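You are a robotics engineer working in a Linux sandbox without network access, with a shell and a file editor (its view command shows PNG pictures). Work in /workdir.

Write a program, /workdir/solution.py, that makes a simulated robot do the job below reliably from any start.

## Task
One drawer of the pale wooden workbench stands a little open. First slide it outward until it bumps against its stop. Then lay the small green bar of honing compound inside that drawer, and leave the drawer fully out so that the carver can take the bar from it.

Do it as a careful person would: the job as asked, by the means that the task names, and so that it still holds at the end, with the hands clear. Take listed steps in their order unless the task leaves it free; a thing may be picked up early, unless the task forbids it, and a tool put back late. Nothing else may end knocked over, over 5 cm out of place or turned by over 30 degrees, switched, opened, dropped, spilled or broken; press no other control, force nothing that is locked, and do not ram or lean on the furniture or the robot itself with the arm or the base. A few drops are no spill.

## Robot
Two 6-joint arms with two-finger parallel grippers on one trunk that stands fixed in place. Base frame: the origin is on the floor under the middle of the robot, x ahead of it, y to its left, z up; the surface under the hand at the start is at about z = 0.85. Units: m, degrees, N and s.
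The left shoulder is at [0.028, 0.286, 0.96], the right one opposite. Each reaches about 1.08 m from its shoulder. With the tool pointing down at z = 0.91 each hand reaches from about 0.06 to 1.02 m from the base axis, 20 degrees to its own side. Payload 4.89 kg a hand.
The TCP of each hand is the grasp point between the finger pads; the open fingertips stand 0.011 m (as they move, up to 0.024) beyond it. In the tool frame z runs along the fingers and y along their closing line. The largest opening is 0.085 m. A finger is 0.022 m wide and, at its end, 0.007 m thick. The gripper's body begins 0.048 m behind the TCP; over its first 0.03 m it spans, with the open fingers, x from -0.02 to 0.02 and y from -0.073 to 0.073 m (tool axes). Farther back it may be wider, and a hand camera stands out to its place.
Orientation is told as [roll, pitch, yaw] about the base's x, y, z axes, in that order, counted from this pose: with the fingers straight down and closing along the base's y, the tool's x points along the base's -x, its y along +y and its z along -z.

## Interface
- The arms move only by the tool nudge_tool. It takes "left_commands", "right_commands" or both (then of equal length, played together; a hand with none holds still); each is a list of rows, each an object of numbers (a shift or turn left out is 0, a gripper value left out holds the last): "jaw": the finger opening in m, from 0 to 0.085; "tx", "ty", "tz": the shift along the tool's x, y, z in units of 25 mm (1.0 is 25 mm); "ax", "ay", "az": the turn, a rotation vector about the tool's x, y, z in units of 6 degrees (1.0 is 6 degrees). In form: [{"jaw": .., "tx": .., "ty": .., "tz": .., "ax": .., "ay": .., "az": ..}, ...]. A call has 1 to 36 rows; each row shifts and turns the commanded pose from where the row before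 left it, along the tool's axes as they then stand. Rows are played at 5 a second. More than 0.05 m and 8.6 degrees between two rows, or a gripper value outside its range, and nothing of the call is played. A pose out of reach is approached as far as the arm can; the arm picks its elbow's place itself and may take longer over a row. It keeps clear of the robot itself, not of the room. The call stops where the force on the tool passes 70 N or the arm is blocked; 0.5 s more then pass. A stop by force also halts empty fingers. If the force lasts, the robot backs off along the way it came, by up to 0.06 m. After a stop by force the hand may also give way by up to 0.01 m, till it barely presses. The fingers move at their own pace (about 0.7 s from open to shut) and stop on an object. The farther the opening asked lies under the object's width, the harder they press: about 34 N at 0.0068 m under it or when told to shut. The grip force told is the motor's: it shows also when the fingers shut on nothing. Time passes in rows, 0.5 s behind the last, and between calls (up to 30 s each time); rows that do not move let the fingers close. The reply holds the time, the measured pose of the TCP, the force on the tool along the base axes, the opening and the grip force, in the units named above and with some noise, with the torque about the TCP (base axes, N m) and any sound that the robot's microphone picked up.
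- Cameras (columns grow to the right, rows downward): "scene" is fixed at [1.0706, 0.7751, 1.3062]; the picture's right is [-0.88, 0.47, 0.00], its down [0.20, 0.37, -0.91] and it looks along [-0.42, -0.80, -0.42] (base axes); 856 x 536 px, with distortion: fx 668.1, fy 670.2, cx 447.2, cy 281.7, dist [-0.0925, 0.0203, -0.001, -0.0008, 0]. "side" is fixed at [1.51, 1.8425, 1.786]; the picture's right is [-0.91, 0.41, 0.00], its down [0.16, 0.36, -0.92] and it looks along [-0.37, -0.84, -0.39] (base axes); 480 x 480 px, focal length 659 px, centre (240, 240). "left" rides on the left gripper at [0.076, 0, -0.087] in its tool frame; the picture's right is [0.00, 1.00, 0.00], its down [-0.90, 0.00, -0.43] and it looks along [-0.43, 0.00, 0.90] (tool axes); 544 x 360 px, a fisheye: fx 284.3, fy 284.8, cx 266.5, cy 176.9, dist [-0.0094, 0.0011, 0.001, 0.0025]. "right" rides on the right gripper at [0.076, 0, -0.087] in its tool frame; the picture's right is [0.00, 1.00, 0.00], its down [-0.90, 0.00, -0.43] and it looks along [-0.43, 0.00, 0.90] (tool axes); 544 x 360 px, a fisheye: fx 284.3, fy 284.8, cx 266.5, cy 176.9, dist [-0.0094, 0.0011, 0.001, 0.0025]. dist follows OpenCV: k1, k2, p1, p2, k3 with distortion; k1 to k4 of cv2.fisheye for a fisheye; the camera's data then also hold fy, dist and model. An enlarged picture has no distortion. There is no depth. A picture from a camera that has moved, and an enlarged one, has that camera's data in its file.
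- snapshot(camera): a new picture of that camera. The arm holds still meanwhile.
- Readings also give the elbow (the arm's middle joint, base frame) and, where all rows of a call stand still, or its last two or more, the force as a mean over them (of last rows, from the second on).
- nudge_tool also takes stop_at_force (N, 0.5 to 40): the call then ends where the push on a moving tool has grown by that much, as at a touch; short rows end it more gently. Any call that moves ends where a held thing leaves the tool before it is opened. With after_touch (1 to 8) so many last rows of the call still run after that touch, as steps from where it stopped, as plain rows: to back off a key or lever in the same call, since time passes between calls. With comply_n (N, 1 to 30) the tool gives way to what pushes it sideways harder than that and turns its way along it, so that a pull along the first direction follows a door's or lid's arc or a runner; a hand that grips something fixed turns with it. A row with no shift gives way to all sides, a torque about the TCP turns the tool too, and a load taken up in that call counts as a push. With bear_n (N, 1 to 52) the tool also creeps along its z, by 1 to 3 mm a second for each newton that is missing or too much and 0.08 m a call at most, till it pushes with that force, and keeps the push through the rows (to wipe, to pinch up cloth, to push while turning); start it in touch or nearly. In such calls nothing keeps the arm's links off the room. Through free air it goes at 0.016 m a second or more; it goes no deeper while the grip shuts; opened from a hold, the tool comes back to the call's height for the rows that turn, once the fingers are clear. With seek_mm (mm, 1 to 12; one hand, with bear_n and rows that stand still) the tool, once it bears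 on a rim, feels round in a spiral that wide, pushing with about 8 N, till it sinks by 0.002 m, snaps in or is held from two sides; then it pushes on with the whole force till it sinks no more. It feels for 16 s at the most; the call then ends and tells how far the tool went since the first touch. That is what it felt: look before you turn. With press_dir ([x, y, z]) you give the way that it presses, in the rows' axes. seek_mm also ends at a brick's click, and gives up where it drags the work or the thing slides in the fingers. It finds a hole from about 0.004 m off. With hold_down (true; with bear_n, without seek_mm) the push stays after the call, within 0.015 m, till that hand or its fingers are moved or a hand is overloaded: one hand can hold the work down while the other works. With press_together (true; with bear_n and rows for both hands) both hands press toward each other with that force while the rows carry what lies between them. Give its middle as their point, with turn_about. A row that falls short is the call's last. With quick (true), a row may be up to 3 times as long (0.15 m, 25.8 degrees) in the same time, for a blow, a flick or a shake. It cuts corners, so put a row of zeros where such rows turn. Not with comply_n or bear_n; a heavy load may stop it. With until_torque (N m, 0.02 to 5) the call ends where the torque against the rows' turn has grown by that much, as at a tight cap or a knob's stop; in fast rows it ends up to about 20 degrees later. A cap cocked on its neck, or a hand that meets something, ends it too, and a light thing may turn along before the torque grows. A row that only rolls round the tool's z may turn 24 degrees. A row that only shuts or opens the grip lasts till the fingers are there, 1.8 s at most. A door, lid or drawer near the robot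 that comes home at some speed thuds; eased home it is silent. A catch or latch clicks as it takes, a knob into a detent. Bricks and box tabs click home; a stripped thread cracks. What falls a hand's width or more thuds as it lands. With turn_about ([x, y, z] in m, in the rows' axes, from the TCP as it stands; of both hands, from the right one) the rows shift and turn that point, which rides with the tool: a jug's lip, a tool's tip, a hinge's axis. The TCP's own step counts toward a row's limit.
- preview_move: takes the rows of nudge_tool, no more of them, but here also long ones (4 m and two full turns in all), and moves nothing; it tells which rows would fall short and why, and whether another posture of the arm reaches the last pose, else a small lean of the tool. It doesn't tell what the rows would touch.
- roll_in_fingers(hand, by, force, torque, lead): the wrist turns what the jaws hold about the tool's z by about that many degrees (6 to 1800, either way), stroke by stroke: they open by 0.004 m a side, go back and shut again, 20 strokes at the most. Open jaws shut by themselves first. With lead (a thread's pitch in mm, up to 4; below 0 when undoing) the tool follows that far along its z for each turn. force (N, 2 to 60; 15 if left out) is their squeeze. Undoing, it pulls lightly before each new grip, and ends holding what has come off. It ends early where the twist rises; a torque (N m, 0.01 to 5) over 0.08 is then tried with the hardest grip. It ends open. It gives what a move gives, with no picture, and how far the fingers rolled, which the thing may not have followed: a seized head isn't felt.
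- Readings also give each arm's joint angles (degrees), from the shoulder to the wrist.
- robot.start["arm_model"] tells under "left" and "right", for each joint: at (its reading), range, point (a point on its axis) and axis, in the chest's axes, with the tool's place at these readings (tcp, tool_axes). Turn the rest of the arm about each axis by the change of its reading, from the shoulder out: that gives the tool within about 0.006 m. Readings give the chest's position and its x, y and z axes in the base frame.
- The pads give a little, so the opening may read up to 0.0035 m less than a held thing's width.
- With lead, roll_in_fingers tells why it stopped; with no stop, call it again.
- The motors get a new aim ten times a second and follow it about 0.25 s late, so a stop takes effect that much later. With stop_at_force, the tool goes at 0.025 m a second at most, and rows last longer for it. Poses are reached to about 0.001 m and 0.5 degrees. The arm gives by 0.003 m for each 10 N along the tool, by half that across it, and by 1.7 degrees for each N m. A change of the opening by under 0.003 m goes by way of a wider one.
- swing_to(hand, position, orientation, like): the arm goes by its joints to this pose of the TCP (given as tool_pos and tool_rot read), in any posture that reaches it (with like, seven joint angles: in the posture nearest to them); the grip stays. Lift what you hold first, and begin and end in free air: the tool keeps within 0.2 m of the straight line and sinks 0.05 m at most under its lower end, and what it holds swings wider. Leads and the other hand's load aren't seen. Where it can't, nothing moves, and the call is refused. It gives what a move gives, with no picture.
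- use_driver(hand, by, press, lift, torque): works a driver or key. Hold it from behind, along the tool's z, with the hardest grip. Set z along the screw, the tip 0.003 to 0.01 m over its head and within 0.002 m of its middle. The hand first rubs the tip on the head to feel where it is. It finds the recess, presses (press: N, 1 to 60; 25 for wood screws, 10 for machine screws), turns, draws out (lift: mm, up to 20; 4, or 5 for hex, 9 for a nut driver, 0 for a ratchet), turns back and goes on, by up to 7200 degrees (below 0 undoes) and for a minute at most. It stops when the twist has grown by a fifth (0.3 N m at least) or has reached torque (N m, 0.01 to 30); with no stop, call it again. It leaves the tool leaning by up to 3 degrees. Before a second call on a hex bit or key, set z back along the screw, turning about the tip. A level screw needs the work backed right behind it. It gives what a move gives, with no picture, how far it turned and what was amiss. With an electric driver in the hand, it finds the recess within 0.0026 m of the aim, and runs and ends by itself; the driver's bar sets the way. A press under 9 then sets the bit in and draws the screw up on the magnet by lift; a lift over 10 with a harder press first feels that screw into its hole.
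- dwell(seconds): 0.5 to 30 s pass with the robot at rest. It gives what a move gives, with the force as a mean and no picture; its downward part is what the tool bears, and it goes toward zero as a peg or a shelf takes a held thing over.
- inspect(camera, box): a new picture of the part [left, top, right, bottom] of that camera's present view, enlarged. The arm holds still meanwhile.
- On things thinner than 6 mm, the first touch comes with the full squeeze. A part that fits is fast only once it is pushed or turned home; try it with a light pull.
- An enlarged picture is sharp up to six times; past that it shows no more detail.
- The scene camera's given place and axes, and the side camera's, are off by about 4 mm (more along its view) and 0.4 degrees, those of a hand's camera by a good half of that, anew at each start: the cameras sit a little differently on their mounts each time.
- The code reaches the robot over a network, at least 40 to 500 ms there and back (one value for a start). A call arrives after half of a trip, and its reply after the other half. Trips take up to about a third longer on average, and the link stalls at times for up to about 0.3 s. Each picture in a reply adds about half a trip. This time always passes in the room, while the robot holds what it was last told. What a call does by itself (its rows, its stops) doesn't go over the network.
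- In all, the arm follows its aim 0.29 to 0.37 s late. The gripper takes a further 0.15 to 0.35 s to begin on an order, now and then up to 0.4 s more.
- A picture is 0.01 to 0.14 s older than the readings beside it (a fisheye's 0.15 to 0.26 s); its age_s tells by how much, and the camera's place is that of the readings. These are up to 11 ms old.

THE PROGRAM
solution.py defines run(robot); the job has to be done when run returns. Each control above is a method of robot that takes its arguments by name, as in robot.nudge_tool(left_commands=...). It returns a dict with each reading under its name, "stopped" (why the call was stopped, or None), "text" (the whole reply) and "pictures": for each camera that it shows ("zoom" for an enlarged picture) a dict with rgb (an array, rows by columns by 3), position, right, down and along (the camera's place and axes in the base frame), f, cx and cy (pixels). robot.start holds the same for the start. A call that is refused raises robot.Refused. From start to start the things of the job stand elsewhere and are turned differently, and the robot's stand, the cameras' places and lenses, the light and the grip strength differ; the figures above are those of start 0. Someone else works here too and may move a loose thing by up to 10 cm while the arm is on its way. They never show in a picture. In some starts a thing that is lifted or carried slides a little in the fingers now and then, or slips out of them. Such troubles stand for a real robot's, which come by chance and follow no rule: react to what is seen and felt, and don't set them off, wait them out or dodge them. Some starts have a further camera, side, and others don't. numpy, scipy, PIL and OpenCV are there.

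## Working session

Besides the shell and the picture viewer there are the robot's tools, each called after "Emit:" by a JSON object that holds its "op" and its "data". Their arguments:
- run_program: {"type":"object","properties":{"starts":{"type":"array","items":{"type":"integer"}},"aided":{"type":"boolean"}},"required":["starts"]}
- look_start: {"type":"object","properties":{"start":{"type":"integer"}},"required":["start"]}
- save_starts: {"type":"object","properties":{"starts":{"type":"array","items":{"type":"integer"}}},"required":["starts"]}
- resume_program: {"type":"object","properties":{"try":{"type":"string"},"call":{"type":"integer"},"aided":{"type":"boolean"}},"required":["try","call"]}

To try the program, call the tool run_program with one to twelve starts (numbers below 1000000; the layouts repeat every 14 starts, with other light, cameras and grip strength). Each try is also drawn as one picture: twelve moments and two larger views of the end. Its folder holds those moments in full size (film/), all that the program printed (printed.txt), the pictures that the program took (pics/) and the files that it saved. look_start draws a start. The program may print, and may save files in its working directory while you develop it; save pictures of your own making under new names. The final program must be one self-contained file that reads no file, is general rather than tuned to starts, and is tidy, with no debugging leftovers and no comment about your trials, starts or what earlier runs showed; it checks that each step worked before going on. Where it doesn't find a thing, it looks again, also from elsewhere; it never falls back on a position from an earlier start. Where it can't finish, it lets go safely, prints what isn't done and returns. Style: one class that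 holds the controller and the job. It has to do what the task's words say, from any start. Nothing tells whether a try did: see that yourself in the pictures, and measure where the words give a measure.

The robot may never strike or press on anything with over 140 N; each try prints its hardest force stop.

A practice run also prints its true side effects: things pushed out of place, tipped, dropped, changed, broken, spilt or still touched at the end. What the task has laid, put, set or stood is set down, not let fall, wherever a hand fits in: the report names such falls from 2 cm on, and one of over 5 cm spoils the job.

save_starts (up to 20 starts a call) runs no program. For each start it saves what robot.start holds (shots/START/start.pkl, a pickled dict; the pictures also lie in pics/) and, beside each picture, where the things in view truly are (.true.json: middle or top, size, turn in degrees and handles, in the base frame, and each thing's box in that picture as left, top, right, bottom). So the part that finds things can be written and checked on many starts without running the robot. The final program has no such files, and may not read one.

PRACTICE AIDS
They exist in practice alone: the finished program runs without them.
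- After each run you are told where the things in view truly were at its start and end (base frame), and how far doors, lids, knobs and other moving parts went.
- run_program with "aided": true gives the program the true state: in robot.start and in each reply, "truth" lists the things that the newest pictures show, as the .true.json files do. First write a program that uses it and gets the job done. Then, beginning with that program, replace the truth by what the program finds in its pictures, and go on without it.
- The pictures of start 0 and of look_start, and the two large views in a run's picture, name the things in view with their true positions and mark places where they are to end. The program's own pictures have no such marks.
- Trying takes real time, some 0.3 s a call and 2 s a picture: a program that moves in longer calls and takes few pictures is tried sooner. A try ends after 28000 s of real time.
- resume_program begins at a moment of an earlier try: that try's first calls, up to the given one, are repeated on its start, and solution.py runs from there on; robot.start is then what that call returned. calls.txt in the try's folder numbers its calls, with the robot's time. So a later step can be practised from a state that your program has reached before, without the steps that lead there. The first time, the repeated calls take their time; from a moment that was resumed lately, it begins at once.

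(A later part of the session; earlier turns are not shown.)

Emit:
{"op": "run_program", "data": {"starts": [210,1,2,3,4,6,7,9,11,13]}}

```text
start 210: the program ran to its end; ended at 125 s after 55 calls; force stops 0; side effects: none; picture: runs/020_start210/film.png
truly, at the start (base frame, m): right side bench drawer middle [0.727, -0.188, 0.711], slid to 0.12 (shut 0.0, open 0.385); honing compound bar middle [0.903, -0.231, 0.861], turned -173.0 degrees
truly, at the end (base frame, m): right side bench drawer middle [0.728, 0.077, 0.711], slid to 0.385 (shut 0.0, open 0.385); honing compound bar middle [0.521, 0.089, 0.702], turned 180.0 degrees; right side bench drawer inside top [0.728, 0.023, 0.691], turned 180.0 degrees
truly, parts that move: right side bench drawer slides from 0 (shut) to 385 (open) mm: 120 at the start, 120 to 385 on the way, 385 at the end
The drawer came up against its stop, 0.327 m out from the bench.
TEST decoys, blind False
Done: the drawer is fully out and the bar lies in it.

start 1: the program ran to its end; ended at 134 s after 57 calls; force stops 0; side effects: none; picture: runs/020_start1/film.png
truly, at the start (base frame, m): right side bench drawer middle [0.677, -0.238, 0.711], slid to 0.12 (shut 0.0, open 0.385); honing compound bar middle [0.962, -0.401, 0.861], turned 94.0 degrees; right side bench drawer inside top [0.677, -0.292, 0.691], turned 180.0 degrees; tape measure middle [0.677, -0.292, 0.724], turned 180.0 degrees
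truly, at the end (base frame, m): right side bench drawer middle [0.678, 0.027, 0.711], slid to 0.385 (shut 0.0, open 0.385); honing compound bar middle [0.519, 0.04, 0.702], turned 180.0 degrees; right side bench drawer inside top [0.677, -0.027, 0.691], turned 180.0 degrees
truly, parts that move: right side bench drawer slides from 0 (shut) to 385 (open) mm: 120 at the start, 120 to 385 on the way, 385 at the end
The drawer came up against its stop, 0.328 m out from the bench.
TEST decoys, blind True
Done: the drawer is fully out and the bar lies in it.

start 2: the program ran to its end; ended at 131 s after 55 calls; force stops 0; side effects: none; picture: runs/020_start2/film.png
truly, at the start (base frame, m): right side bench drawer middle [0.777, -0.188, 0.711], slid to 0.12 (shut 0.0, open 0.385); honing compound bar middle [1.019, -0.39, 0.861], turned -166.0 degrees; right side bench drawer inside top [0.777, -0.242, 0.691], turned 180.0 degrees
truly, at the end (base frame, m): right side bench drawer middle [0.778, 0.077, 0.711], slid to 0.385 (shut 0.0, open 0.385); honing compound bar middle [0.622, 0.086, 0.702], turned 179.0 degrees; right side bench drawer inside top [0.778, 0.023, 0.691], turned 180.0 degrees
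truly, parts that move: right side bench drawer slides from 0 (shut) to 385 (open) mm: 120 at the start, 120 to 385 on the way, 385 at the end
The drawer came up against its stop, 0.329 m out from the bench.
TEST decoys, blind False
Done: the drawer is fully out and the bar lies in it.

start 3: the program ran to its end; ended at 263 s after 109 calls; force stops 0; side effects: none; picture: runs/020_start3/film.png
truly, at the start (base frame, m): right side bench drawer middle [0.647, 0.382, 0.711], slid to 0.12 (shut 0.0, open 0.385); honing compound bar middle [0.896, 0.345, 0.861], turned 132.0 degrees; right side bench drawer inside top [0.685, 0.344, 0.691], turned -135.0 degrees; tape measure middle [0.685, 0.344, 0.724], turned -135.0 degrees
truly, at the end (base frame, m): right side bench drawer middle [0.539, 0.49, 0.711], slid to 0.2723 (shut 0.0, open 0.385); honing compound bar middle [0.592, 0.609, 0.702], turned 90.0 degrees; right side bench drawer inside top [0.578, 0.451, 0.691], turned -135.0 degrees; tape measure middle [0.577, 0.451, 0.724], turned -135.0 degrees
truly, parts that move: right side bench drawer slides from 0 (shut) to 385 (open) mm: 120 at the start, 120 to 272.6 on the way, 272.3 at the end
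The drawer came up against the robot's trunk, 0.216 m out from the bench.
TEST decoys, blind True
TEST moved bar from [0.897 0.345] to [0.913 0.272] turned -30
TEST decoys, blind True
TEST decoys, blind True
TEST decoys, blind True
Not done: the robot's trunk keeps the drawer from its stop.

start 4: the program ran to its end; ended at 151 s after 64 calls; force stops 0; side effects: none; picture: runs/020_start4/film.png
truly, at the start (base frame, m): right side bench drawer middle [0.777, -0.188, 0.711], slid to 0.12 (shut 0.0, open 0.385); honing compound bar middle [0.921, -0.173, 0.861], turned 20.0 degrees; right side bench drawer inside top [0.777, -0.242, 0.691], turned 180.0 degrees
truly, at the end (base frame, m): right side bench drawer middle [0.778, 0.077, 0.711], slid to 0.385 (shut 0.0, open 0.385); honing compound bar middle [0.594, 0.089, 0.702], turned 0.0 degrees; right side bench drawer inside top [0.778, 0.023, 0.691], turned 180.0 degrees
truly, parts that move: right side bench drawer slides from 0 (shut) to 385 (open) mm: 120 at the start, 120 to 385 on the way, 385 at the end
The drawer came up against its stop, 0.326 m out from the bench.
TEST decoys, blind True
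TEST decoys, blind True
Done: the drawer is fully out and the bar lies in it.

start 6: the program ran to its end; ended at 167 s after 74 calls; force stops 0; side effects: none; picture: runs/020_start6/film.png
truly, at the start (base frame, m): right side bench drawer middle [0.777, -0.188, 0.711], slid to 0.12 (shut 0.0, open 0.385); honing compound bar middle [0.957, -0.269, 0.861], turned -49.0 degrees; right side bench drawer inside top [0.777, -0.242, 0.691], turned 180.0 degrees
truly, at the end (base frame, m): right side bench drawer middle [0.778, 0.077, 0.711], slid to 0.385 (shut 0.0, open 0.385); honing compound bar middle [0.621, 0.09, 0.702], turned 1.0 degrees; right side bench drawer inside top [0.778, 0.023, 0.691], turned 180.0 degrees
truly, parts that move: right side bench drawer slides from 0 (shut) to 385 (open) mm: 120 at the start, 120 to 385 on the way, 385 at the end
The drawer came up against its stop, 0.328 m out from the bench.
TEST decoys, blind False
TEST moved bar from [ 0.952 -0.268] to [ 0.864 -0.251] turned -16
TEST decoys, blind False
Done: the drawer is fully out and the bar lies in it.

start 7: the program ran to its end; ended at 200 s after 95 calls; force stops 0; side effects: none; picture: runs/020_start7/film.png
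truly, at the start (base frame, m): right side bench drawer middle [0.727, -0.138, 0.711], slid to 0.12 (shut 0.0, open 0.385); honing compound bar middle [1.032, -0.167, 0.861], turned -13.0 degrees
truly, at the end (base frame, m): right side bench drawer middle [0.728, 0.127, 0.711], slid to 0.385 (shut 0.0, open 0.385); honing compound bar middle [0.568, 0.141, 0.702], turned 0.0 degrees; right side bench drawer inside top [0.728, 0.073, 0.691], turned 180.0 degrees
truly, parts that move: right side bench drawer slides from 0 (shut) to 385 (open) mm: 120 at the start, 120 to 385 on the way, 385 at the end
The drawer came up against its stop, 0.327 m out from the bench.
TEST decoys, blind True
TEST decoys, blind True
TEST moved bar from [ 1.019 -0.163] to [ 0.946 -0.111] turned -32
TEST decoys, blind True
TEST decoys, blind True
Done: the drawer is fully out and the bar lies in it.

start 9: the program ran to its end; ended at 209 s after 93 calls; force stops 0; side effects: none; picture: runs/020_start9/film.png
truly, at the start (base frame, m): right side bench drawer middle [0.677, -0.188, 0.711], slid to 0.12 (shut 0.0, open 0.385); honing compound bar middle [0.931, -0.172, 0.861], turned 155.0 degrees; right side bench drawer inside top [0.677, -0.242, 0.691], turned 180.0 degrees; tape measure middle [0.677, -0.242, 0.724], turned 180.0 degrees
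truly, at the end (base frame, m): right side bench drawer middle [0.678, 0.077, 0.711], slid to 0.385 (shut 0.0, open 0.385); honing compound bar middle [0.505, 0.089, 0.702], turned -179.0 degrees; right side bench drawer inside top [0.678, 0.023, 0.691], turned 180.0 degrees
truly, parts that move: right side bench drawer slides from 0 (shut) to 385 (open) mm: 120 at the start, 120 to 385 on the way, 385 at the end
The drawer came up against its stop, 0.329 m out from the bench.
TEST decoys, blind True
TEST decoys, blind True
TEST moved bar from [ 0.929 -0.168] to [ 0.864 -0.117] turned -18
TEST decoys, blind True
TEST decoys, blind True
Done: the drawer is fully out and the bar lies in it.

start 11: the program ran to its end; ended at 136 s after 51 calls; force stops 0; side effects: none; picture: runs/020_start11/film.png
truly, at the start (base frame, m): right side bench drawer middle [0.727, -0.188, 0.711], slid to 0.12 (shut 0.0, open 0.385); honing compound bar middle [1.032, -0.387, 0.861], turned -38.0 degrees; right side bench drawer inside top [0.727, -0.242, 0.691], turned 180.0 degrees; hand brush middle [0.85, -0.53, 0.889], turned -2.0 degrees; tape measure middle [0.727, -0.242, 0.724], turned 180.0 degrees
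truly, at the end (base frame, m): right side bench drawer middle [0.728, 0.077, 0.711], slid to 0.385 (shut 0.0, open 0.385); honing compound bar middle [0.569, 0.091, 0.702], turned 0.0 degrees; right side bench drawer inside top [0.728, 0.023, 0.691], turned 180.0 degrees
truly, parts that move: right side bench drawer slides from 0 (shut) to 385 (open) mm: 120 at the start, 120 to 385 on the way, 385 at the end
The drawer came up against its stop, 0.326 m out from the bench.
TEST decoys, blind False
Done: the drawer is fully out and the bar lies in it.

start 13: the program ran to its end; ended at 181 s after 76 calls; force stops 0; side effects: none; picture: runs/020_start13/film.png
truly, at the start (base frame, m): right side bench drawer middle [0.778, -0.187, 0.711], slid to 0.12 (shut 0.0, open 0.385); honing compound bar middle [1.069, -0.135, 0.861], turned -154.0 degrees; right side bench drawer inside top [0.778, -0.242, 0.691], turned -180.0 degrees
truly, at the end (base frame, m): right side bench drawer middle [0.778, 0.078, 0.711], slid to 0.385 (shut 0.0, open 0.385); honing compound bar middle [0.629, 0.091, 0.702], turned 180.0 degrees; right side bench drawer inside top [0.778, 0.023, 0.691], turned -180.0 degrees
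truly, parts that move: right side bench drawer slides from 0 (shut) to 385 (open) mm: 120 at the start, 120 to 385 on the way, 385 at the end
The drawer came up against its stop, 0.330 m out from the bench.
TEST decoys, blind False
TEST moved bar from [ 1.056 -0.141] to [ 0.967 -0.141] turned -35
TEST decoys, blind False
Done: the drawer is fully out and the bar lies in it.
```

```bash
cd /workdir; cp dev/core.py solution.py; md5sum solution.py; grep -c TEST solution.py
```

```text
55a36929c061efbdf778b84ce6c50a0a  solution.py
0
```

Emit:
{"op": "run_program", "data": {"starts": [224,225,226,227,228,229,230,231,232,233,234,235]}}

```text
start 224: the program ran to its end; ended at 128 s after 53 calls; force stops 0; side effects: none; picture: runs/021_start224/film.png
truly, at the start (base frame, m): right side bench drawer middle [0.727, -0.188, 0.711], slid to 0.12 (shut 0.0, open 0.385); honing compound bar middle [0.903, -0.231, 0.861], turned -173.0 degrees; right side bench drawer inside top [0.727, -0.242, 0.691], turned 180.0 degrees; tape measure middle [0.727, -0.242, 0.724], turned 180.0 degrees
truly, at the end (base frame, m): right side bench drawer middle [0.728, 0.077, 0.711], slid to 0.385 (shut 0.0, open 0.385); honing compound bar middle [0.525, 0.084, 0.702], turned 180.0 degrees; right side bench drawer inside top [0.728, 0.023, 0.691], turned 180.0 degrees
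truly, parts that move: right side bench drawer slides from 0 (shut) to 385 (open) mm: 120 at the start, 120 to 385 on the way, 385 at the end
The drawer came up against its stop, 0.326 m out from the bench.
Done: the drawer is fully out and the bar lies in it.

start 225: the program ran to its end; ended at 122 s after 49 calls; force stops 0; side effects: none; picture: runs/021_start225/film.png
truly, at the start (base frame, m): right side bench drawer middle [0.677, -0.238, 0.711], slid to 0.12 (shut 0.0, open 0.385); honing compound bar middle [0.962, -0.401, 0.861], turned 94.0 degrees; right side bench drawer inside top [0.677, -0.292, 0.691], turned 180.0 degrees; hand brush middle [0.8, -0.58, 0.889], turned -2.0 degrees; tape measure middle [0.677, -0.292, 0.724], turned 180.0 degrees
truly, at the end (base frame, m): right side bench drawer middle [0.678, 0.027, 0.711], slid to 0.385 (shut 0.0, open 0.385); honing compound bar middle [0.52, 0.038, 0.702], turned 0.0 degrees; right side bench drawer inside top [0.677, -0.027, 0.691], turned 180.0 degrees
truly, parts that move: right side bench drawer slides from 0 (shut) to 385 (open) mm: 120 at the start, 120 to 385 on the way, 385 at the end
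The drawer came up against its stop, 0.330 m out from the bench.
Done: the drawer is fully out and the bar lies in it.

start 226: the program ran to its end; ended at 137 s after 53 calls; force stops 0; side effects: none; picture: runs/021_start226/film.png
truly, at the start (base frame, m): right side bench drawer middle [0.777, -0.188, 0.711], slid to 0.12 (shut 0.0, open 0.385); honing compound bar middle [1.019, -0.39, 0.861], turned -166.0 degrees; right side bench drawer inside top [0.777, -0.242, 0.691], turned 180.0 degrees; tape measure middle [0.777, -0.242, 0.724], turned 180.0 degrees
truly, at the end (base frame, m): right side bench drawer middle [0.778, 0.077, 0.711], slid to 0.385 (shut 0.0, open 0.385); honing compound bar middle [0.628, 0.091, 0.702], turned 180.0 degrees; right side bench drawer inside top [0.778, 0.023, 0.691], turned 180.0 degrees
truly, parts that move: right side bench drawer slides from 0 (shut) to 385 (open) mm: 120 at the start, 120 to 385 on the way, 385 at the end
The drawer came up against its stop, 0.326 m out from the bench.
Done: the drawer is fully out and the bar lies in it.

start 227: the program ran to its end; ended at 107 s after 46 calls; force stops 0; side effects: none; picture: runs/021_start227/film.png
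truly, at the start (base frame, m): right side bench drawer middle [0.647, 0.382, 0.711], slid to 0.12 (shut 0.0, open 0.385); honing compound bar middle [0.896, 0.345, 0.861], turned 132.0 degrees; right side bench drawer inside top [0.685, 0.344, 0.691], turned -135.0 degrees
truly, at the end (base frame, m): right side bench drawer middle [0.539, 0.49, 0.711], slid to 0.2724 (shut 0.0, open 0.385); honing compound bar middle [0.603, 0.622, 0.702], turned 90.0 degrees; right side bench drawer inside top [0.578, 0.451, 0.691], turned -135.0 degrees; tape measure middle [0.577, 0.451, 0.724], turned -135.0 degrees
truly, parts that move: right side bench drawer slides from 0 (shut) to 385 (open) mm: 120 at the start, 119.9 to 272.6 on the way, 272.4 at the end
The drawer came up against the robot's trunk, 0.217 m out from the bench.
Not done: the robot's trunk keeps the drawer from its stop.

start 228: the program ran to its end; ended at 127 s after 52 calls; force stops 0; side effects: none; picture: runs/021_start228/film.png
truly, at the start (base frame, m): right side bench drawer middle [0.777, -0.188, 0.711], slid to 0.12 (shut 0.0, open 0.385); honing compound bar middle [0.921, -0.173, 0.861], turned 20.0 degrees; hand brush middle [0.9, -0.53, 0.889], turned -2.0 degrees
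truly, at the end (base frame, m): right side bench drawer middle [0.778, 0.077, 0.711], slid to 0.385 (shut 0.0, open 0.385); honing compound bar middle [0.596, 0.09, 0.702], turned 0.0 degrees; right side bench drawer inside top [0.778, 0.023, 0.691], turned 180.0 degrees
truly, parts that move: right side bench drawer slides from 0 (shut) to 385 (open) mm: 120 at the start, 120 to 385 on the way, 385 at the end
The drawer came up against its stop, 0.326 m out from the bench.
Done: the drawer is fully out and the bar lies in it.

start 229: the program ran to its end; ended at 129 s after 49 calls; force stops 0; side effects: none; picture: runs/021_start229/film.png
truly, at the start (base frame, m): right side bench drawer middle [0.677, -0.188, 0.711], slid to 0.12 (shut 0.0, open 0.385); honing compound bar middle [0.911, -0.343, 0.861], turned 109.0 degrees; right side bench drawer inside top [0.677, -0.242, 0.691], turned 180.0 degrees; tape measure middle [0.677, -0.242, 0.724], turned 180.0 degrees
truly, at the end (base frame, m): right side bench drawer middle [0.678, 0.077, 0.711], slid to 0.385 (shut 0.0, open 0.385); honing compound bar middle [0.495, 0.086, 0.702], turned -180.0 degrees; right side bench drawer inside top [0.678, 0.023, 0.691], turned 180.0 degrees
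truly, parts that move: right side bench drawer slides from 0 (shut) to 385 (open) mm: 120 at the start, 120 to 385 on the way, 385 at the end
The drawer came up against its stop, 0.328 m out from the bench.
Done: the drawer is fully out and the bar lies in it.

start 230: the program ran to its end; ended at 125 s after 52 calls; force stops 0; side effects: none; picture: runs/021_start230/film.png
truly, at the start (base frame, m): right side bench drawer middle [0.777, -0.188, 0.711], slid to 0.12 (shut 0.0, open 0.385); honing compound bar middle [0.957, -0.269, 0.861], turned -49.0 degrees; right side bench drawer inside top [0.777, -0.242, 0.691], turned 180.0 degrees
truly, at the end (base frame, m): right side bench drawer middle [0.778, 0.077, 0.711], slid to 0.385 (shut 0.0, open 0.385); honing compound bar middle [0.6, 0.087, 0.702], turned 0.0 degrees; right side bench drawer inside top [0.778, 0.023, 0.691], turned 180.0 degrees
truly, parts that move: right side bench drawer slides from 0 (shut) to 385 (open) mm: 120 at the start, 120 to 385 on the way, 385 at the end
The drawer came up against its stop, 0.328 m out from the bench.
Done: the drawer is fully out and the bar lies in it.

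start 231: the program ran to its end; ended at 147 s after 69 calls; force stops 0; side effects: none; picture: runs/021_start231/film.png
truly, at the start (base frame, m): right side bench drawer middle [0.727, -0.138, 0.711], slid to 0.12 (shut 0.0, open 0.385); honing compound bar middle [1.032, -0.167, 0.861], turned -13.0 degrees; hand brush middle [0.85, -0.48, 0.889], turned -2.0 degrees
truly, at the end (base frame, m): right side bench drawer middle [0.728, 0.127, 0.711], slid to 0.385 (shut 0.0, open 0.385); honing compound bar middle [0.568, 0.148, 0.702], turned 0.0 degrees; right side bench drawer inside top [0.728, 0.073, 0.691], turned 180.0 degrees
truly, parts that move: right side bench drawer slides from 0 (shut) to 385 (open) mm: 120 at the start, 120 to 385 on the way, 385 at the end
The drawer came up against its stop, 0.318 m out from the bench.
Done: the drawer is fully out and the bar lies in it.

start 232: the program ran to its end; ended at 141 s after 51 calls; force stops 0; side effects: none; picture: runs/021_start232/film.png
truly, at the start (base frame, m): right side bench drawer middle [0.677, -0.188, 0.711], slid to 0.12 (shut 0.0, open 0.385); honing compound bar middle [0.839, -0.383, 0.861], turned -55.0 degrees; right side bench drawer inside top [0.677, -0.242, 0.691], turned 180.0 degrees; tape measure middle [0.677, -0.242, 0.724], turned 180.0 degrees; hand brush middle [0.8, -0.53, 0.889], turned -2.0 degrees
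truly, at the end (base frame, m): right side bench drawer middle [0.678, 0.077, 0.711], slid to 0.385 (shut 0.0, open 0.385); honing compound bar middle [0.521, 0.089, 0.702], turned 0.0 degrees; right side bench drawer inside top [0.678, 0.023, 0.691], turned 180.0 degrees
truly, parts that move: right side bench drawer slides from 0 (shut) to 385 (open) mm: 120 at the start, 120 to 385 on the way, 385 at the end
The drawer came up against its stop, 0.332 m out from the bench.
Done: the drawer is fully out and the bar lies in it.

start 233: the program ran to its end; ended at 134 s after 49 calls; force stops 0; side effects: none; picture: runs/021_start233/film.png
truly, at the start (base frame, m): right side bench drawer middle [0.677, -0.188, 0.711], slid to 0.12 (shut 0.0, open 0.385); honing compound bar middle [0.931, -0.172, 0.861], turned 155.0 degrees; right side bench drawer inside top [0.677, -0.242, 0.691], turned 180.0 degrees; tape measure middle [0.677, -0.242, 0.724], turned 180.0 degrees; hand brush middle [0.8, -0.53, 0.889], turned -2.0 degrees
truly, at the end (base frame, m): right side bench drawer middle [0.678, 0.077, 0.711], slid to 0.385 (shut 0.0, open 0.385); honing compound bar middle [0.517, 0.086, 0.702], turned -180.0 degrees; right side bench drawer inside top [0.678, 0.023, 0.691], turned 180.0 degrees
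truly, parts that move: right side bench drawer slides from 0 (shut) to 385 (open) mm: 120 at the start, 120 to 385 on the way, 385 at the end
The drawer came up against its stop, 0.330 m out from the bench.
Done: the drawer is fully out and the bar lies in it.

start 234: the program ran to its end; ended at 127 s after 50 calls; force stops 0; side effects: none; picture: runs/021_start234/film.png
truly, at the start (base frame, m): right side bench drawer middle [0.677, -0.238, 0.711], slid to 0.12 (shut 0.0, open 0.385); honing compound bar middle [0.937, -0.328, 0.861], turned -96.0 degrees; tape measure middle [0.677, -0.292, 0.724], turned 180.0 degrees; hand brush middle [0.8, -0.58, 0.889], turned -2.0 degrees
truly, at the end (base frame, m): right side bench drawer middle [0.678, 0.027, 0.711], slid to 0.385 (shut 0.0, open 0.385); honing compound bar middle [0.497, 0.037, 0.702], turned -179.0 degrees; right side bench drawer inside top [0.677, -0.027, 0.691], turned 180.0 degrees
truly, parts that move: right side bench drawer slides from 0 (shut) to 385 (open) mm: 120 at the start, 120 to 385 on the way, 385 at the end
The drawer came up against its stop, 0.330 m out from the bench.
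Done: the drawer is fully out and the bar lies in it.

start 235: the program ran to its end; ended at 133 s after 54 calls; force stops 0; side effects: none; picture: runs/021_start235/film.png
truly, at the start (base frame, m): right side bench drawer middle [0.728, -0.187, 0.711], slid to 0.12 (shut 0.0, open 0.385); honing compound bar middle [1.032, -0.387, 0.861], turned -38.0 degrees; right side bench drawer inside top [0.728, -0.242, 0.691], turned -180.0 degrees
truly, at the end (base frame, m): right side bench drawer middle [0.728, 0.078, 0.711], slid to 0.385 (shut 0.0, open 0.385); honing compound bar middle [0.55, 0.067, 0.702], turned -45.0 degrees; right side bench drawer inside top [0.728, 0.023, 0.691], turned -180.0 degrees
truly, parts that move: right side bench drawer slides from 0 (shut) to 385 (open) mm: 120 at the start, 120 to 385 on the way, 385 at the end
The drawer came up against its stop, 0.329 m out from the bench.
Done: the drawer is fully out and the bar lies in it.
```

Emit:
{"op": "run_program", "data": {"starts": [236,237,238,239,240,241,242,243,244,245,246,247]}}

```text
start 236: the program ran to its end; ended at 126 s after 50 calls; force stops 0; side effects: none; picture: runs/022_start236/film.png
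truly, at the start (base frame, m): right side bench drawer middle [0.727, -0.238, 0.711], slid to 0.12 (shut 0.0, open 0.385); honing compound bar middle [0.966, -0.374, 0.861], turned -70.0 degrees; hand brush middle [0.85, -0.58, 0.889], turned -2.0 degrees
truly, at the end (base frame, m): right side bench drawer middle [0.728, 0.027, 0.711], slid to 0.385 (shut 0.0, open 0.385); honing compound bar middle [0.573, 0.04, 0.702], turned 0.0 degrees; right side bench drawer inside top [0.727, -0.027, 0.691], turned 180.0 degrees
truly, parts that move: right side bench drawer slides from 0 (shut) to 385 (open) mm: 120 at the start, 120 to 385 on the way, 385 at the end
The drawer came up against its stop, 0.324 m out from the bench.
Done: the drawer is fully out and the bar lies in it.

start 237: the program ran to its end; ended at 193 s after 72 calls; force stops 0; side effects: none; picture: runs/022_start237/film.png
truly, at the start (base frame, m): right side bench drawer middle [0.777, -0.188, 0.711], slid to 0.12 (shut 0.0, open 0.385); honing compound bar middle [1.069, -0.135, 0.861], turned -154.0 degrees; right side bench drawer inside top [0.777, -0.242, 0.691], turned 180.0 degrees
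truly, at the end (base frame, m): right side bench drawer middle [0.778, 0.077, 0.711], slid to 0.385 (shut 0.0, open 0.385); honing compound bar middle [0.604, 0.088, 0.702], turned -180.0 degrees; right side bench drawer inside top [0.778, 0.023, 0.691], turned 180.0 degrees
truly, parts that move: right side bench drawer slides from 0 (shut) to 385 (open) mm: 120 at the start, 120 to 385 on the way, 385 at the end
The drawer came up against its stop, 0.330 m out from the bench.
Done: the drawer is fully out and the bar lies in it.

start 238: the program ran to its end; ended at 141 s after 49 calls; force stops 0; side effects: none; picture: runs/022_start238/film.png
truly, at the start (base frame, m): right side bench drawer middle [0.727, -0.188, 0.711], slid to 0.12 (shut 0.0, open 0.385); honing compound bar middle [0.903, -0.231, 0.861], turned -173.0 degrees; right side bench drawer inside top [0.727, -0.242, 0.691], turned 180.0 degrees; tape measure middle [0.727, -0.242, 0.724], turned 180.0 degrees
truly, at the end (base frame, m): right side bench drawer middle [0.728, 0.077, 0.711], slid to 0.385 (shut 0.0, open 0.385); honing compound bar middle [0.52, 0.089, 0.702], turned 180.0 degrees; right side bench drawer inside top [0.728, 0.023, 0.691], turned 180.0 degrees
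truly, parts that move: right side bench drawer slides from 0 (shut) to 385 (open) mm: 120 at the start, 120 to 385 on the way, 385 at the end
The drawer came up against its stop, 0.329 m out from the bench.
Done: the drawer is fully out and the bar lies in it.

start 239: the program ran to its end; ended at 126 s after 49 calls; force stops 0; side effects: none; picture: runs/022_start239/film.png
truly, at the start (base frame, m): right side bench drawer middle [0.677, -0.238, 0.711], slid to 0.12 (shut 0.0, open 0.385); honing compound bar middle [0.962, -0.401, 0.861], turned 94.0 degrees; right side bench drawer inside top [0.677, -0.292, 0.691], turned 180.0 degrees; tape measure middle [0.677, -0.292, 0.724], turned 180.0 degrees; hand brush middle [0.8, -0.58, 0.889], turned -2.0 degrees
truly, at the end (base frame, m): right side bench drawer middle [0.678, 0.027, 0.711], slid to 0.385 (shut 0.0, open 0.385); honing compound bar middle [0.498, 0.034, 0.702], turned -179.0 degrees; right side bench drawer inside top [0.677, -0.027, 0.691], turned 180.0 degrees
truly, parts that move: right side bench drawer slides from 0 (shut) to 385 (open) mm: 120 at the start, 120 to 385 on the way, 385 at the end
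The drawer came up against its stop, 0.329 m out from the bench.
Done: the drawer is fully out and the bar lies in it.

start 240: the program ran to its end; ended at 129 s after 52 calls; force stops 0; side effects: none; picture: runs/022_start240/film.png
truly, at the start (base frame, m): right side bench drawer middle [0.777, -0.188, 0.711], slid to 0.12 (shut 0.0, open 0.385); honing compound bar middle [1.019, -0.39, 0.861], turned -166.0 degrees; right side bench drawer inside top [0.777, -0.242, 0.691], turned 180.0 degrees
truly, at the end (base frame, m): right side bench drawer middle [0.778, 0.077, 0.711], slid to 0.385 (shut 0.0, open 0.385); honing compound bar middle [0.615, 0.085, 0.702], turned -180.0 degrees; right side bench drawer inside top [0.778, 0.023, 0.691], turned 180.0 degrees
truly, parts that move: right side bench drawer slides from 0 (shut) to 385 (open) mm: 120 at the start, 120 to 385 on the way, 385 at the end
The drawer came up against its stop, 0.332 m out from the bench.
Done: the drawer is fully out and the bar lies in it.

start 241: the program ran to its end; ended at 97 s after 47 calls; force stops 0; side effects: none; picture: runs/022_start241/film.png
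truly, at the start (base frame, m): right side bench drawer middle [0.647, 0.382, 0.711], slid to 0.12 (shut 0.0, open 0.385); honing compound bar middle [0.897, 0.345, 0.861], turned 132.0 degrees; right side bench drawer inside top [0.686, 0.343, 0.691], turned -135.0 degrees
truly, at the end (base frame, m): right side bench drawer middle [0.539, 0.49, 0.711], slid to 0.2726 (shut 0.0, open 0.385); honing compound bar middle [0.607, 0.627, 0.702], turned 90.0 degrees; right side bench drawer inside top [0.578, 0.451, 0.691], turned -135.0 degrees; tape measure middle [0.577, 0.451, 0.724], turned -135.0 degrees
truly, parts that move: right side bench drawer slides from 0 (shut) to 385 (open) mm: 120 at the start, 120 to 272.8 on the way, 272.6 at the end
The drawer came up against the robot's trunk, 0.218 m out from the bench.
Not done: the robot's trunk keeps the drawer from its stop.

start 242: the program ran to its end; ended at 146 s after 54 calls; force stops 0; side effects: none; picture: runs/022_start242/film.png
truly, at the start (base frame, m): right side bench drawer middle [0.777, -0.188, 0.711], slid to 0.12 (shut 0.0, open 0.385); honing compound bar middle [0.921, -0.173, 0.861], turned 20.0 degrees
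truly, at the end (base frame, m): right side bench drawer middle [0.778, 0.077, 0.711], slid to 0.385 (shut 0.0, open 0.385); honing compound bar middle [0.607, 0.086, 0.702], turned 0.0 degrees; right side bench drawer inside top [0.778, 0.023, 0.691], turned 180.0 degrees
truly, parts that move: right side bench drawer slides from 0 (shut) to 385 (open) mm: 120 at the start, 120 to 385 on the way, 385 at the end
The drawer came up against its stop, 0.331 m out from the bench.
Done: the drawer is fully out and the bar lies in it.

start 243: the program ran to its end; ended at 132 s after 49 calls; force stops 0; side effects: none; picture: runs/022_start243/film.png
truly, at the start (base frame, m): right side bench drawer middle [0.677, -0.188, 0.711], slid to 0.12 (shut 0.0, open 0.385); honing compound bar middle [0.911, -0.343, 0.861], turned 109.0 degrees; right side bench drawer inside top [0.677, -0.242, 0.691], turned 180.0 degrees; tape measure middle [0.677, -0.242, 0.724], turned 180.0 degrees
truly, at the end (base frame, m): right side bench drawer middle [0.678, 0.077, 0.711], slid to 0.385 (shut 0.0, open 0.385); honing compound bar middle [0.502, 0.088, 0.702], turned -180.0 degrees; right side bench drawer inside top [0.678, 0.023, 0.691], turned 180.0 degrees
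truly, parts that move: right side bench drawer slides from 0 (shut) to 385 (open) mm: 120 at the start, 120 to 385 on the way, 385 at the end
The drawer came up against its stop, 0.329 m out from the bench.
Done: the drawer is fully out and the bar lies in it.

start 244: the program ran to its end; ended at 122 s after 49 calls; force stops 0; side effects: none; picture: runs/022_start244/film.png
truly, at the start (base frame, m): right side bench drawer middle [0.777, -0.188, 0.711], slid to 0.12 (shut 0.0, open 0.385); honing compound bar middle [0.957, -0.269, 0.861], turned -49.0 degrees; right side bench drawer inside top [0.777, -0.242, 0.691], turned 180.0 degrees; tape measure middle [0.777, -0.242, 0.724], turned 180.0 degrees
truly, at the end (base frame, m): right side bench drawer middle [0.778, 0.077, 0.711], slid to 0.385 (shut 0.0, open 0.385); honing compound bar middle [0.62, 0.09, 0.702], turned 0.0 degrees; right side bench drawer inside top [0.778, 0.023, 0.691], turned 180.0 degrees
truly, parts that move: right side bench drawer slides from 0 (shut) to 385 (open) mm: 120 at the start, 120 to 385 on the way, 385 at the end
The drawer came up against its stop, 0.328 m out from the bench.
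Done: the drawer is fully out and the bar lies in it.

start 245: the program ran to its end; ended at 167 s after 71 calls; force stops 0; side effects: none; picture: runs/022_start245/film.png
truly, at the start (base frame, m): right side bench drawer middle [0.727, -0.138, 0.711], slid to 0.12 (shut 0.0, open 0.385); honing compound bar middle [1.032, -0.167, 0.861], turned -13.0 degrees; right side bench drawer inside top [0.727, -0.192, 0.691], turned 180.0 degrees; tape measure middle [0.727, -0.192, 0.724], turned 180.0 degrees
truly, at the end (base frame, m): right side bench drawer middle [0.728, 0.127, 0.711], slid to 0.385 (shut 0.0, open 0.385); honing compound bar middle [0.551, 0.138, 0.702], turned 0.0 degrees; right side bench drawer inside top [0.728, 0.073, 0.691], turned 180.0 degrees
truly, parts that move: right side bench drawer slides from 0 (shut) to 385 (open) mm: 120 at the start, 120 to 385 on the way, 385 at the end
The drawer came up against its stop, 0.328 m out from the bench.
Done: the drawer is fully out and the bar lies in it.

start 246: the program ran to its end; ended at 124 s after 49 calls; force stops 0; side effects: none; picture: runs/022_start246/film.png
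truly, at the start (base frame, m): right side bench drawer middle [0.678, -0.187, 0.711], slid to 0.12 (shut 0.0, open 0.385); honing compound bar middle [0.839, -0.383, 0.861], turned -55.0 degrees; right side bench drawer inside top [0.678, -0.242, 0.691], turned -180.0 degrees
truly, at the end (base frame, m): right side bench drawer middle [0.678, 0.078, 0.711], slid to 0.385 (shut 0.0, open 0.385); honing compound bar middle [0.517, 0.089, 0.702], turned 0.0 degrees; right side bench drawer inside top [0.678, 0.023, 0.691], turned -180.0 degrees
truly, parts that move: right side bench drawer slides from 0 (shut) to 385 (open) mm: 120 at the start, 120 to 385 on the way, 385 at the end
The drawer came up against its stop, 0.328 m out from the bench.
Done: the drawer is fully out and the bar lies in it.

start 247: the program ran to its end; ended at 127 s after 49 calls; force stops 0; side effects: none; picture: runs/022_start247/film.png
truly, at the start (base frame, m): right side bench drawer middle [0.677, -0.188, 0.711], slid to 0.12 (shut 0.0, open 0.385); honing compound bar middle [0.931, -0.172, 0.861], turned 155.0 degrees; right side bench drawer inside top [0.677, -0.242, 0.691], turned 180.0 degrees; tape measure middle [0.677, -0.242, 0.724], turned 180.0 degrees
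truly, at the end (base frame, m): right side bench drawer middle [0.678, 0.077, 0.711], slid to 0.385 (shut 0.0, open 0.385); honing compound bar middle [0.511, 0.09, 0.702], turned 180.0 degrees; right side bench drawer inside top [0.678, 0.023, 0.691], turned 180.0 degrees
truly, parts that move: right side bench drawer slides from 0 (shut) to 385 (open) mm: 120 at the start, 120 to 385 on the way, 385 at the end
The drawer came up against its stop, 0.332 m out from the bench.
Done: the drawer is fully out and the bar lies in it.
```

Emit:
{"op": "run_program", "data": {"starts": [248,249,250,251,252,253,254,255,256,257,258,259]}}

```text
start 248: the program ran to its end; ended at 131 s after 51 calls; force stops 0; side effects: none; picture: runs/023_start248/film.png
truly, at the start (base frame, m): right side bench drawer middle [0.677, -0.238, 0.711], slid to 0.12 (shut 0.0, open 0.385); honing compound bar middle [0.937, -0.328, 0.861], turned -96.0 degrees; right side bench drawer inside top [0.677, -0.292, 0.691], turned 180.0 degrees; tape measure middle [0.677, -0.292, 0.724], turned 180.0 degrees
truly, at the end (base frame, m): right side bench drawer middle [0.678, 0.027, 0.711], slid to 0.385 (shut 0.0, open 0.385); honing compound bar middle [0.505, 0.038, 0.702], turned -179.0 degrees; right side bench drawer inside top [0.677, -0.027, 0.691], turned 180.0 degrees
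truly, parts that move: right side bench drawer slides from 0 (shut) to 385 (open) mm: 120 at the start, 120 to 385 on the way, 385 at the end
The drawer came up against its stop, 0.329 m out from the bench.
Done: the drawer is fully out and the bar lies in it.

start 249: the program ran to its end; ended at 134 s after 52 calls; force stops 0; side effects: none; picture: runs/023_start249/film.png
truly, at the start (base frame, m): right side bench drawer middle [0.727, -0.188, 0.711], slid to 0.12 (shut 0.0, open 0.385); honing compound bar middle [1.032, -0.387, 0.861], turned -38.0 degrees; right side bench drawer inside top [0.727, -0.242, 0.691], turned 180.0 degrees; tape measure middle [0.727, -0.242, 0.724], turned 180.0 degrees; hand brush middle [0.85, -0.53, 0.889], turned -2.0 degrees
truly, at the end (base frame, m): right side bench drawer middle [0.728, 0.077, 0.711], slid to 0.385 (shut 0.0, open 0.385); honing compound bar middle [0.568, 0.091, 0.702], turned 0.0 degrees; right side bench drawer inside top [0.728, 0.023, 0.691], turned 180.0 degrees
truly, parts that move: right side bench drawer slides from 0 (shut) to 385 (open) mm: 120 at the start, 120 to 385 on the way, 385 at the end
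The drawer came up against its stop, 0.330 m out from the bench.
Done: the drawer is fully out and the bar lies in it.

start 250: the program ran to its end; ended at 140 s after 49 calls; force stops 0; side effects: none; picture: runs/023_start250/film.png
truly, at the start (base frame, m): right side bench drawer middle [0.727, -0.238, 0.711], slid to 0.12 (shut 0.0, open 0.385); honing compound bar middle [0.966, -0.374, 0.861], turned -70.0 degrees; right side bench drawer inside top [0.727, -0.292, 0.691], turned 180.0 degrees; tape measure middle [0.727, -0.292, 0.724], turned 180.0 degrees; hand brush middle [0.85, -0.58, 0.889], turned -2.0 degrees
truly, at the end (base frame, m): right side bench drawer middle [0.728, 0.027, 0.711], slid to 0.385 (shut 0.0, open 0.385); honing compound bar middle [0.569, 0.04, 0.702], turned 0.0 degrees; right side bench drawer inside top [0.727, -0.027, 0.691], turned 180.0 degrees
truly, parts that move: right side bench drawer slides from 0 (shut) to 385 (open) mm: 120 at the start, 120 to 385 on the way, 385 at the end
The drawer came up against its stop, 0.329 m out from the bench.
Done: the drawer is fully out and the bar lies in it.

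start 251: the program ran to its end; ended at 169 s after 71 calls; force stops 0; side effects: none; picture: runs/023_start251/film.png
truly, at the start (base frame, m): right side bench drawer middle [0.777, -0.188, 0.711], slid to 0.12 (shut 0.0, open 0.385); honing compound bar middle [1.069, -0.135, 0.861], turned -154.0 degrees; hand brush middle [0.9, -0.53, 0.889], turned -2.0 degrees
truly, at the end (base frame, m): right side bench drawer middle [0.778, 0.077, 0.711], slid to 0.385 (shut 0.0, open 0.385); honing compound bar middle [0.6, 0.089, 0.702], turned -180.0 degrees; right side bench drawer inside top [0.778, 0.023, 0.691], turned 180.0 degrees
truly, parts that move: right side bench drawer slides from 0 (shut) to 385 (open) mm: 120 at the start, 120 to 385 on the way, 385 at the end
The drawer came up against its stop, 0.330 m out from the bench.
Done: the drawer is fully out and the bar lies in it.

start 252: the program ran to its end; ended at 126 s after 49 calls; force stops 0; side effects: none; picture: runs/023_start252/film.png
truly, at the start (base frame, m): right side bench drawer middle [0.727, -0.188, 0.711], slid to 0.12 (shut 0.0, open 0.385); honing compound bar middle [0.903, -0.231, 0.861], turned -173.0 degrees; right side bench drawer inside top [0.727, -0.242, 0.691], turned 180.0 degrees; tape measure middle [0.727, -0.242, 0.724], turned 180.0 degrees; hand brush middle [0.85, -0.53, 0.889], turned -2.0 degrees
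truly, at the end (base frame, m): right side bench drawer middle [0.728, 0.077, 0.711], slid to 0.385 (shut 0.0, open 0.385); honing compound bar middle [0.548, 0.088, 0.702], turned 180.0 degrees; right side bench drawer inside top [0.728, 0.023, 0.691], turned 180.0 degrees
truly, parts that move: right side bench drawer slides from 0 (shut) to 385 (open) mm: 120 at the start, 120 to 385 on the way, 385 at the end
The drawer came up against its stop, 0.329 m out from the bench.
Done: the drawer is fully out and the bar lies in it.

start 253: the program ran to its end; ended at 138 s after 53 calls; force stops 0; side effects: none; picture: runs/023_start253/film.png
truly, at the start (base frame, m): right side bench drawer middle [0.678, -0.237, 0.711], slid to 0.12 (shut 0.0, open 0.385); honing compound bar middle [0.962, -0.401, 0.861], turned 94.0 degrees; right side bench drawer inside top [0.678, -0.292, 0.691], turned -180.0 degrees
truly, at the end (base frame, m): right side bench drawer middle [0.678, 0.028, 0.711], slid to 0.385 (shut 0.0, open 0.385); honing compound bar middle [0.502, 0.035, 0.702], turned -180.0 degrees; right side bench drawer inside top [0.678, -0.027, 0.691], turned -180.0 degrees
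truly, parts that move: right side bench drawer slides from 0 (shut) to 385 (open) mm: 120 at the start, 120 to 385 on the way, 385 at the end
The drawer came up against its stop, 0.333 m out from the bench.
Done: the drawer is fully out and the bar lies in it.

start 254: the program ran to its end; ended at 136 s after 53 calls; force stops 0; side effects: none; picture: runs/023_start254/film.png
truly, at the start (base frame, m): right side bench drawer middle [0.777, -0.188, 0.711], slid to 0.12 (shut 0.0, open 0.385); honing compound bar middle [1.019, -0.39, 0.861], turned -166.0 degrees; right side bench drawer inside top [0.777, -0.242, 0.691], turned 180.0 degrees
truly, at the end (base frame, m): right side bench drawer middle [0.778, 0.077, 0.711], slid to 0.385 (shut 0.0, open 0.385); honing compound bar middle [0.621, 0.088, 0.702], turned 180.0 degrees; right side bench drawer inside top [0.778, 0.023, 0.691], turned 180.0 degrees
truly, parts that move: right side bench drawer slides from 0 (shut) to 385 (open) mm: 120 at the start, 120 to 385 on the way, 385 at the end
The drawer came up against its stop, 0.328 m out from the bench.
Done: the drawer is fully out and the bar lies in it.

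start 255: the program ran to its end; ended at 90 s after 44 calls; force stops 0; side effects: none; picture: runs/023_start255/film.png
truly, at the start (base frame, m): right side bench drawer middle [0.647, 0.382, 0.711], slid to 0.12 (shut 0.0, open 0.385); honing compound bar middle [0.897, 0.345, 0.861], turned 132.0 degrees; right side bench drawer inside top [0.686, 0.343, 0.691], turned -135.0 degrees; tape measure middle [0.685, 0.343, 0.724], turned -135.0 degrees
truly, at the end (base frame, m): right side bench drawer middle [0.539, 0.49, 0.711], slid to 0.2725 (shut 0.0, open 0.385); honing compound bar middle [0.609, 0.625, 0.702], turned 90.0 degrees; right side bench drawer inside top [0.578, 0.451, 0.691], turned -135.0 degrees; tape measure middle [0.578, 0.451, 0.724], turned -135.0 degrees
truly, parts that move: right side bench drawer slides from 0 (shut) to 385 (open) mm: 120 at the start, 119.9 to 272.8 on the way, 272.5 at the end
The drawer came up against the robot's trunk, 0.217 m out from the bench.
Not done: the robot's trunk keeps the drawer from its stop.

start 256: the program ran to its end; ended at 142 s after 50 calls; force stops 0; side effects: none; picture: runs/023_start256/film.png
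truly, at the start (base frame, m): right side bench drawer middle [0.778, -0.187, 0.711], slid to 0.12 (shut 0.0, open 0.385); honing compound bar middle [0.921, -0.173, 0.861], turned 20.0 degrees; right side bench drawer inside top [0.778, -0.242, 0.691], turned -180.0 degrees
truly, at the end (base frame, m): right side bench drawer middle [0.778, 0.078, 0.711], slid to 0.385 (shut 0.0, open 0.385); honing compound bar middle [0.595, 0.086, 0.702], turned 0.0 degrees; right side bench drawer inside top [0.778, 0.023, 0.691], turned -180.0 degrees
truly, parts that move: right side bench drawer slides from 0 (shut) to 385 (open) mm: 120 at the start, 120 to 385 on the way, 385 at the end
The drawer came up against its stop, 0.328 m out from the bench.
Done: the drawer is fully out and the bar lies in it.

start 257: the program ran to its end; ended at 121 s after 49 calls; force stops 0; side effects: none; picture: runs/023_start257/film.png
truly, at the start (base frame, m): right side bench drawer middle [0.677, -0.188, 0.711], slid to 0.12 (shut 0.0, open 0.385); honing compound bar middle [0.911, -0.343, 0.861], turned 109.0 degrees; right side bench drawer inside top [0.677, -0.242, 0.691], turned 180.0 degrees; tape measure middle [0.677, -0.242, 0.724], turned 180.0 degrees; hand brush middle [0.8, -0.53, 0.889], turned -2.0 degrees
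truly, at the end (base frame, m): right side bench drawer middle [0.678, 0.077, 0.711], slid to 0.385 (shut 0.0, open 0.385); honing compound bar middle [0.522, 0.09, 0.702], turned 180.0 degrees; right side bench drawer inside top [0.678, 0.023, 0.691], turned 180.0 degrees
truly, parts that move: right side bench drawer slides from 0 (shut) to 385 (open) mm: 120 at the start, 120 to 385 on the way, 385 at the end
The drawer came up against its stop, 0.326 m out from the bench.
Done: the drawer is fully out and the bar lies in it.

start 258: the program ran to its end; ended at 126 s after 57 calls; force stops 0; side effects: none; picture: runs/023_start258/film.png
truly, at the start (base frame, m): right side bench drawer middle [0.777, -0.188, 0.711], slid to 0.12 (shut 0.0, open 0.385); honing compound bar middle [0.957, -0.269, 0.861], turned -49.0 degrees; right side bench drawer inside top [0.777, -0.242, 0.691], turned 180.0 degrees
truly, at the end (base frame, m): right side bench drawer middle [0.778, 0.077, 0.711], slid to 0.385 (shut 0.0, open 0.385); honing compound bar middle [0.599, 0.086, 0.702], turned 0.0 degrees; right side bench drawer inside top [0.778, 0.023, 0.691], turned 180.0 degrees
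truly, parts that move: right side bench drawer slides from 0 (shut) to 385 (open) mm: 120 at the start, 120 to 385 on the way, 385 at the end
The drawer came up against its stop, 0.331 m out from the bench.
Done: the drawer is fully out and the bar lies in it.

start 259: the program ran to its end; ended at 148 s after 70 calls; force stops 0; side effects: none; picture: runs/023_start259/film.png
truly, at the start (base frame, m): right side bench drawer middle [0.727, -0.138, 0.711], slid to 0.12 (shut 0.0, open 0.385); honing compound bar middle [1.032, -0.167, 0.861], turned -13.0 degrees; right side bench drawer inside top [0.727, -0.192, 0.691], turned 180.0 degrees; tape measure middle [0.727, -0.192, 0.724], turned 180.0 degrees; hand brush middle [0.85, -0.48, 0.889], turned -2.0 degrees
truly, at the end (base frame, m): right side bench drawer middle [0.728, 0.127, 0.711], slid to 0.385 (shut 0.0, open 0.385); honing compound bar middle [0.566, 0.148, 0.702], turned 0.0 degrees; right side bench drawer inside top [0.728, 0.073, 0.691], turned 180.0 degrees
truly, parts that move: right side bench drawer slides from 0 (shut) to 385 (open) mm: 120 at the start, 120 to 385 on the way, 385 at the end
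The drawer came up against its stop, 0.317 m out from the bench.
Done: the drawer is fully out and the bar lies in it.
```

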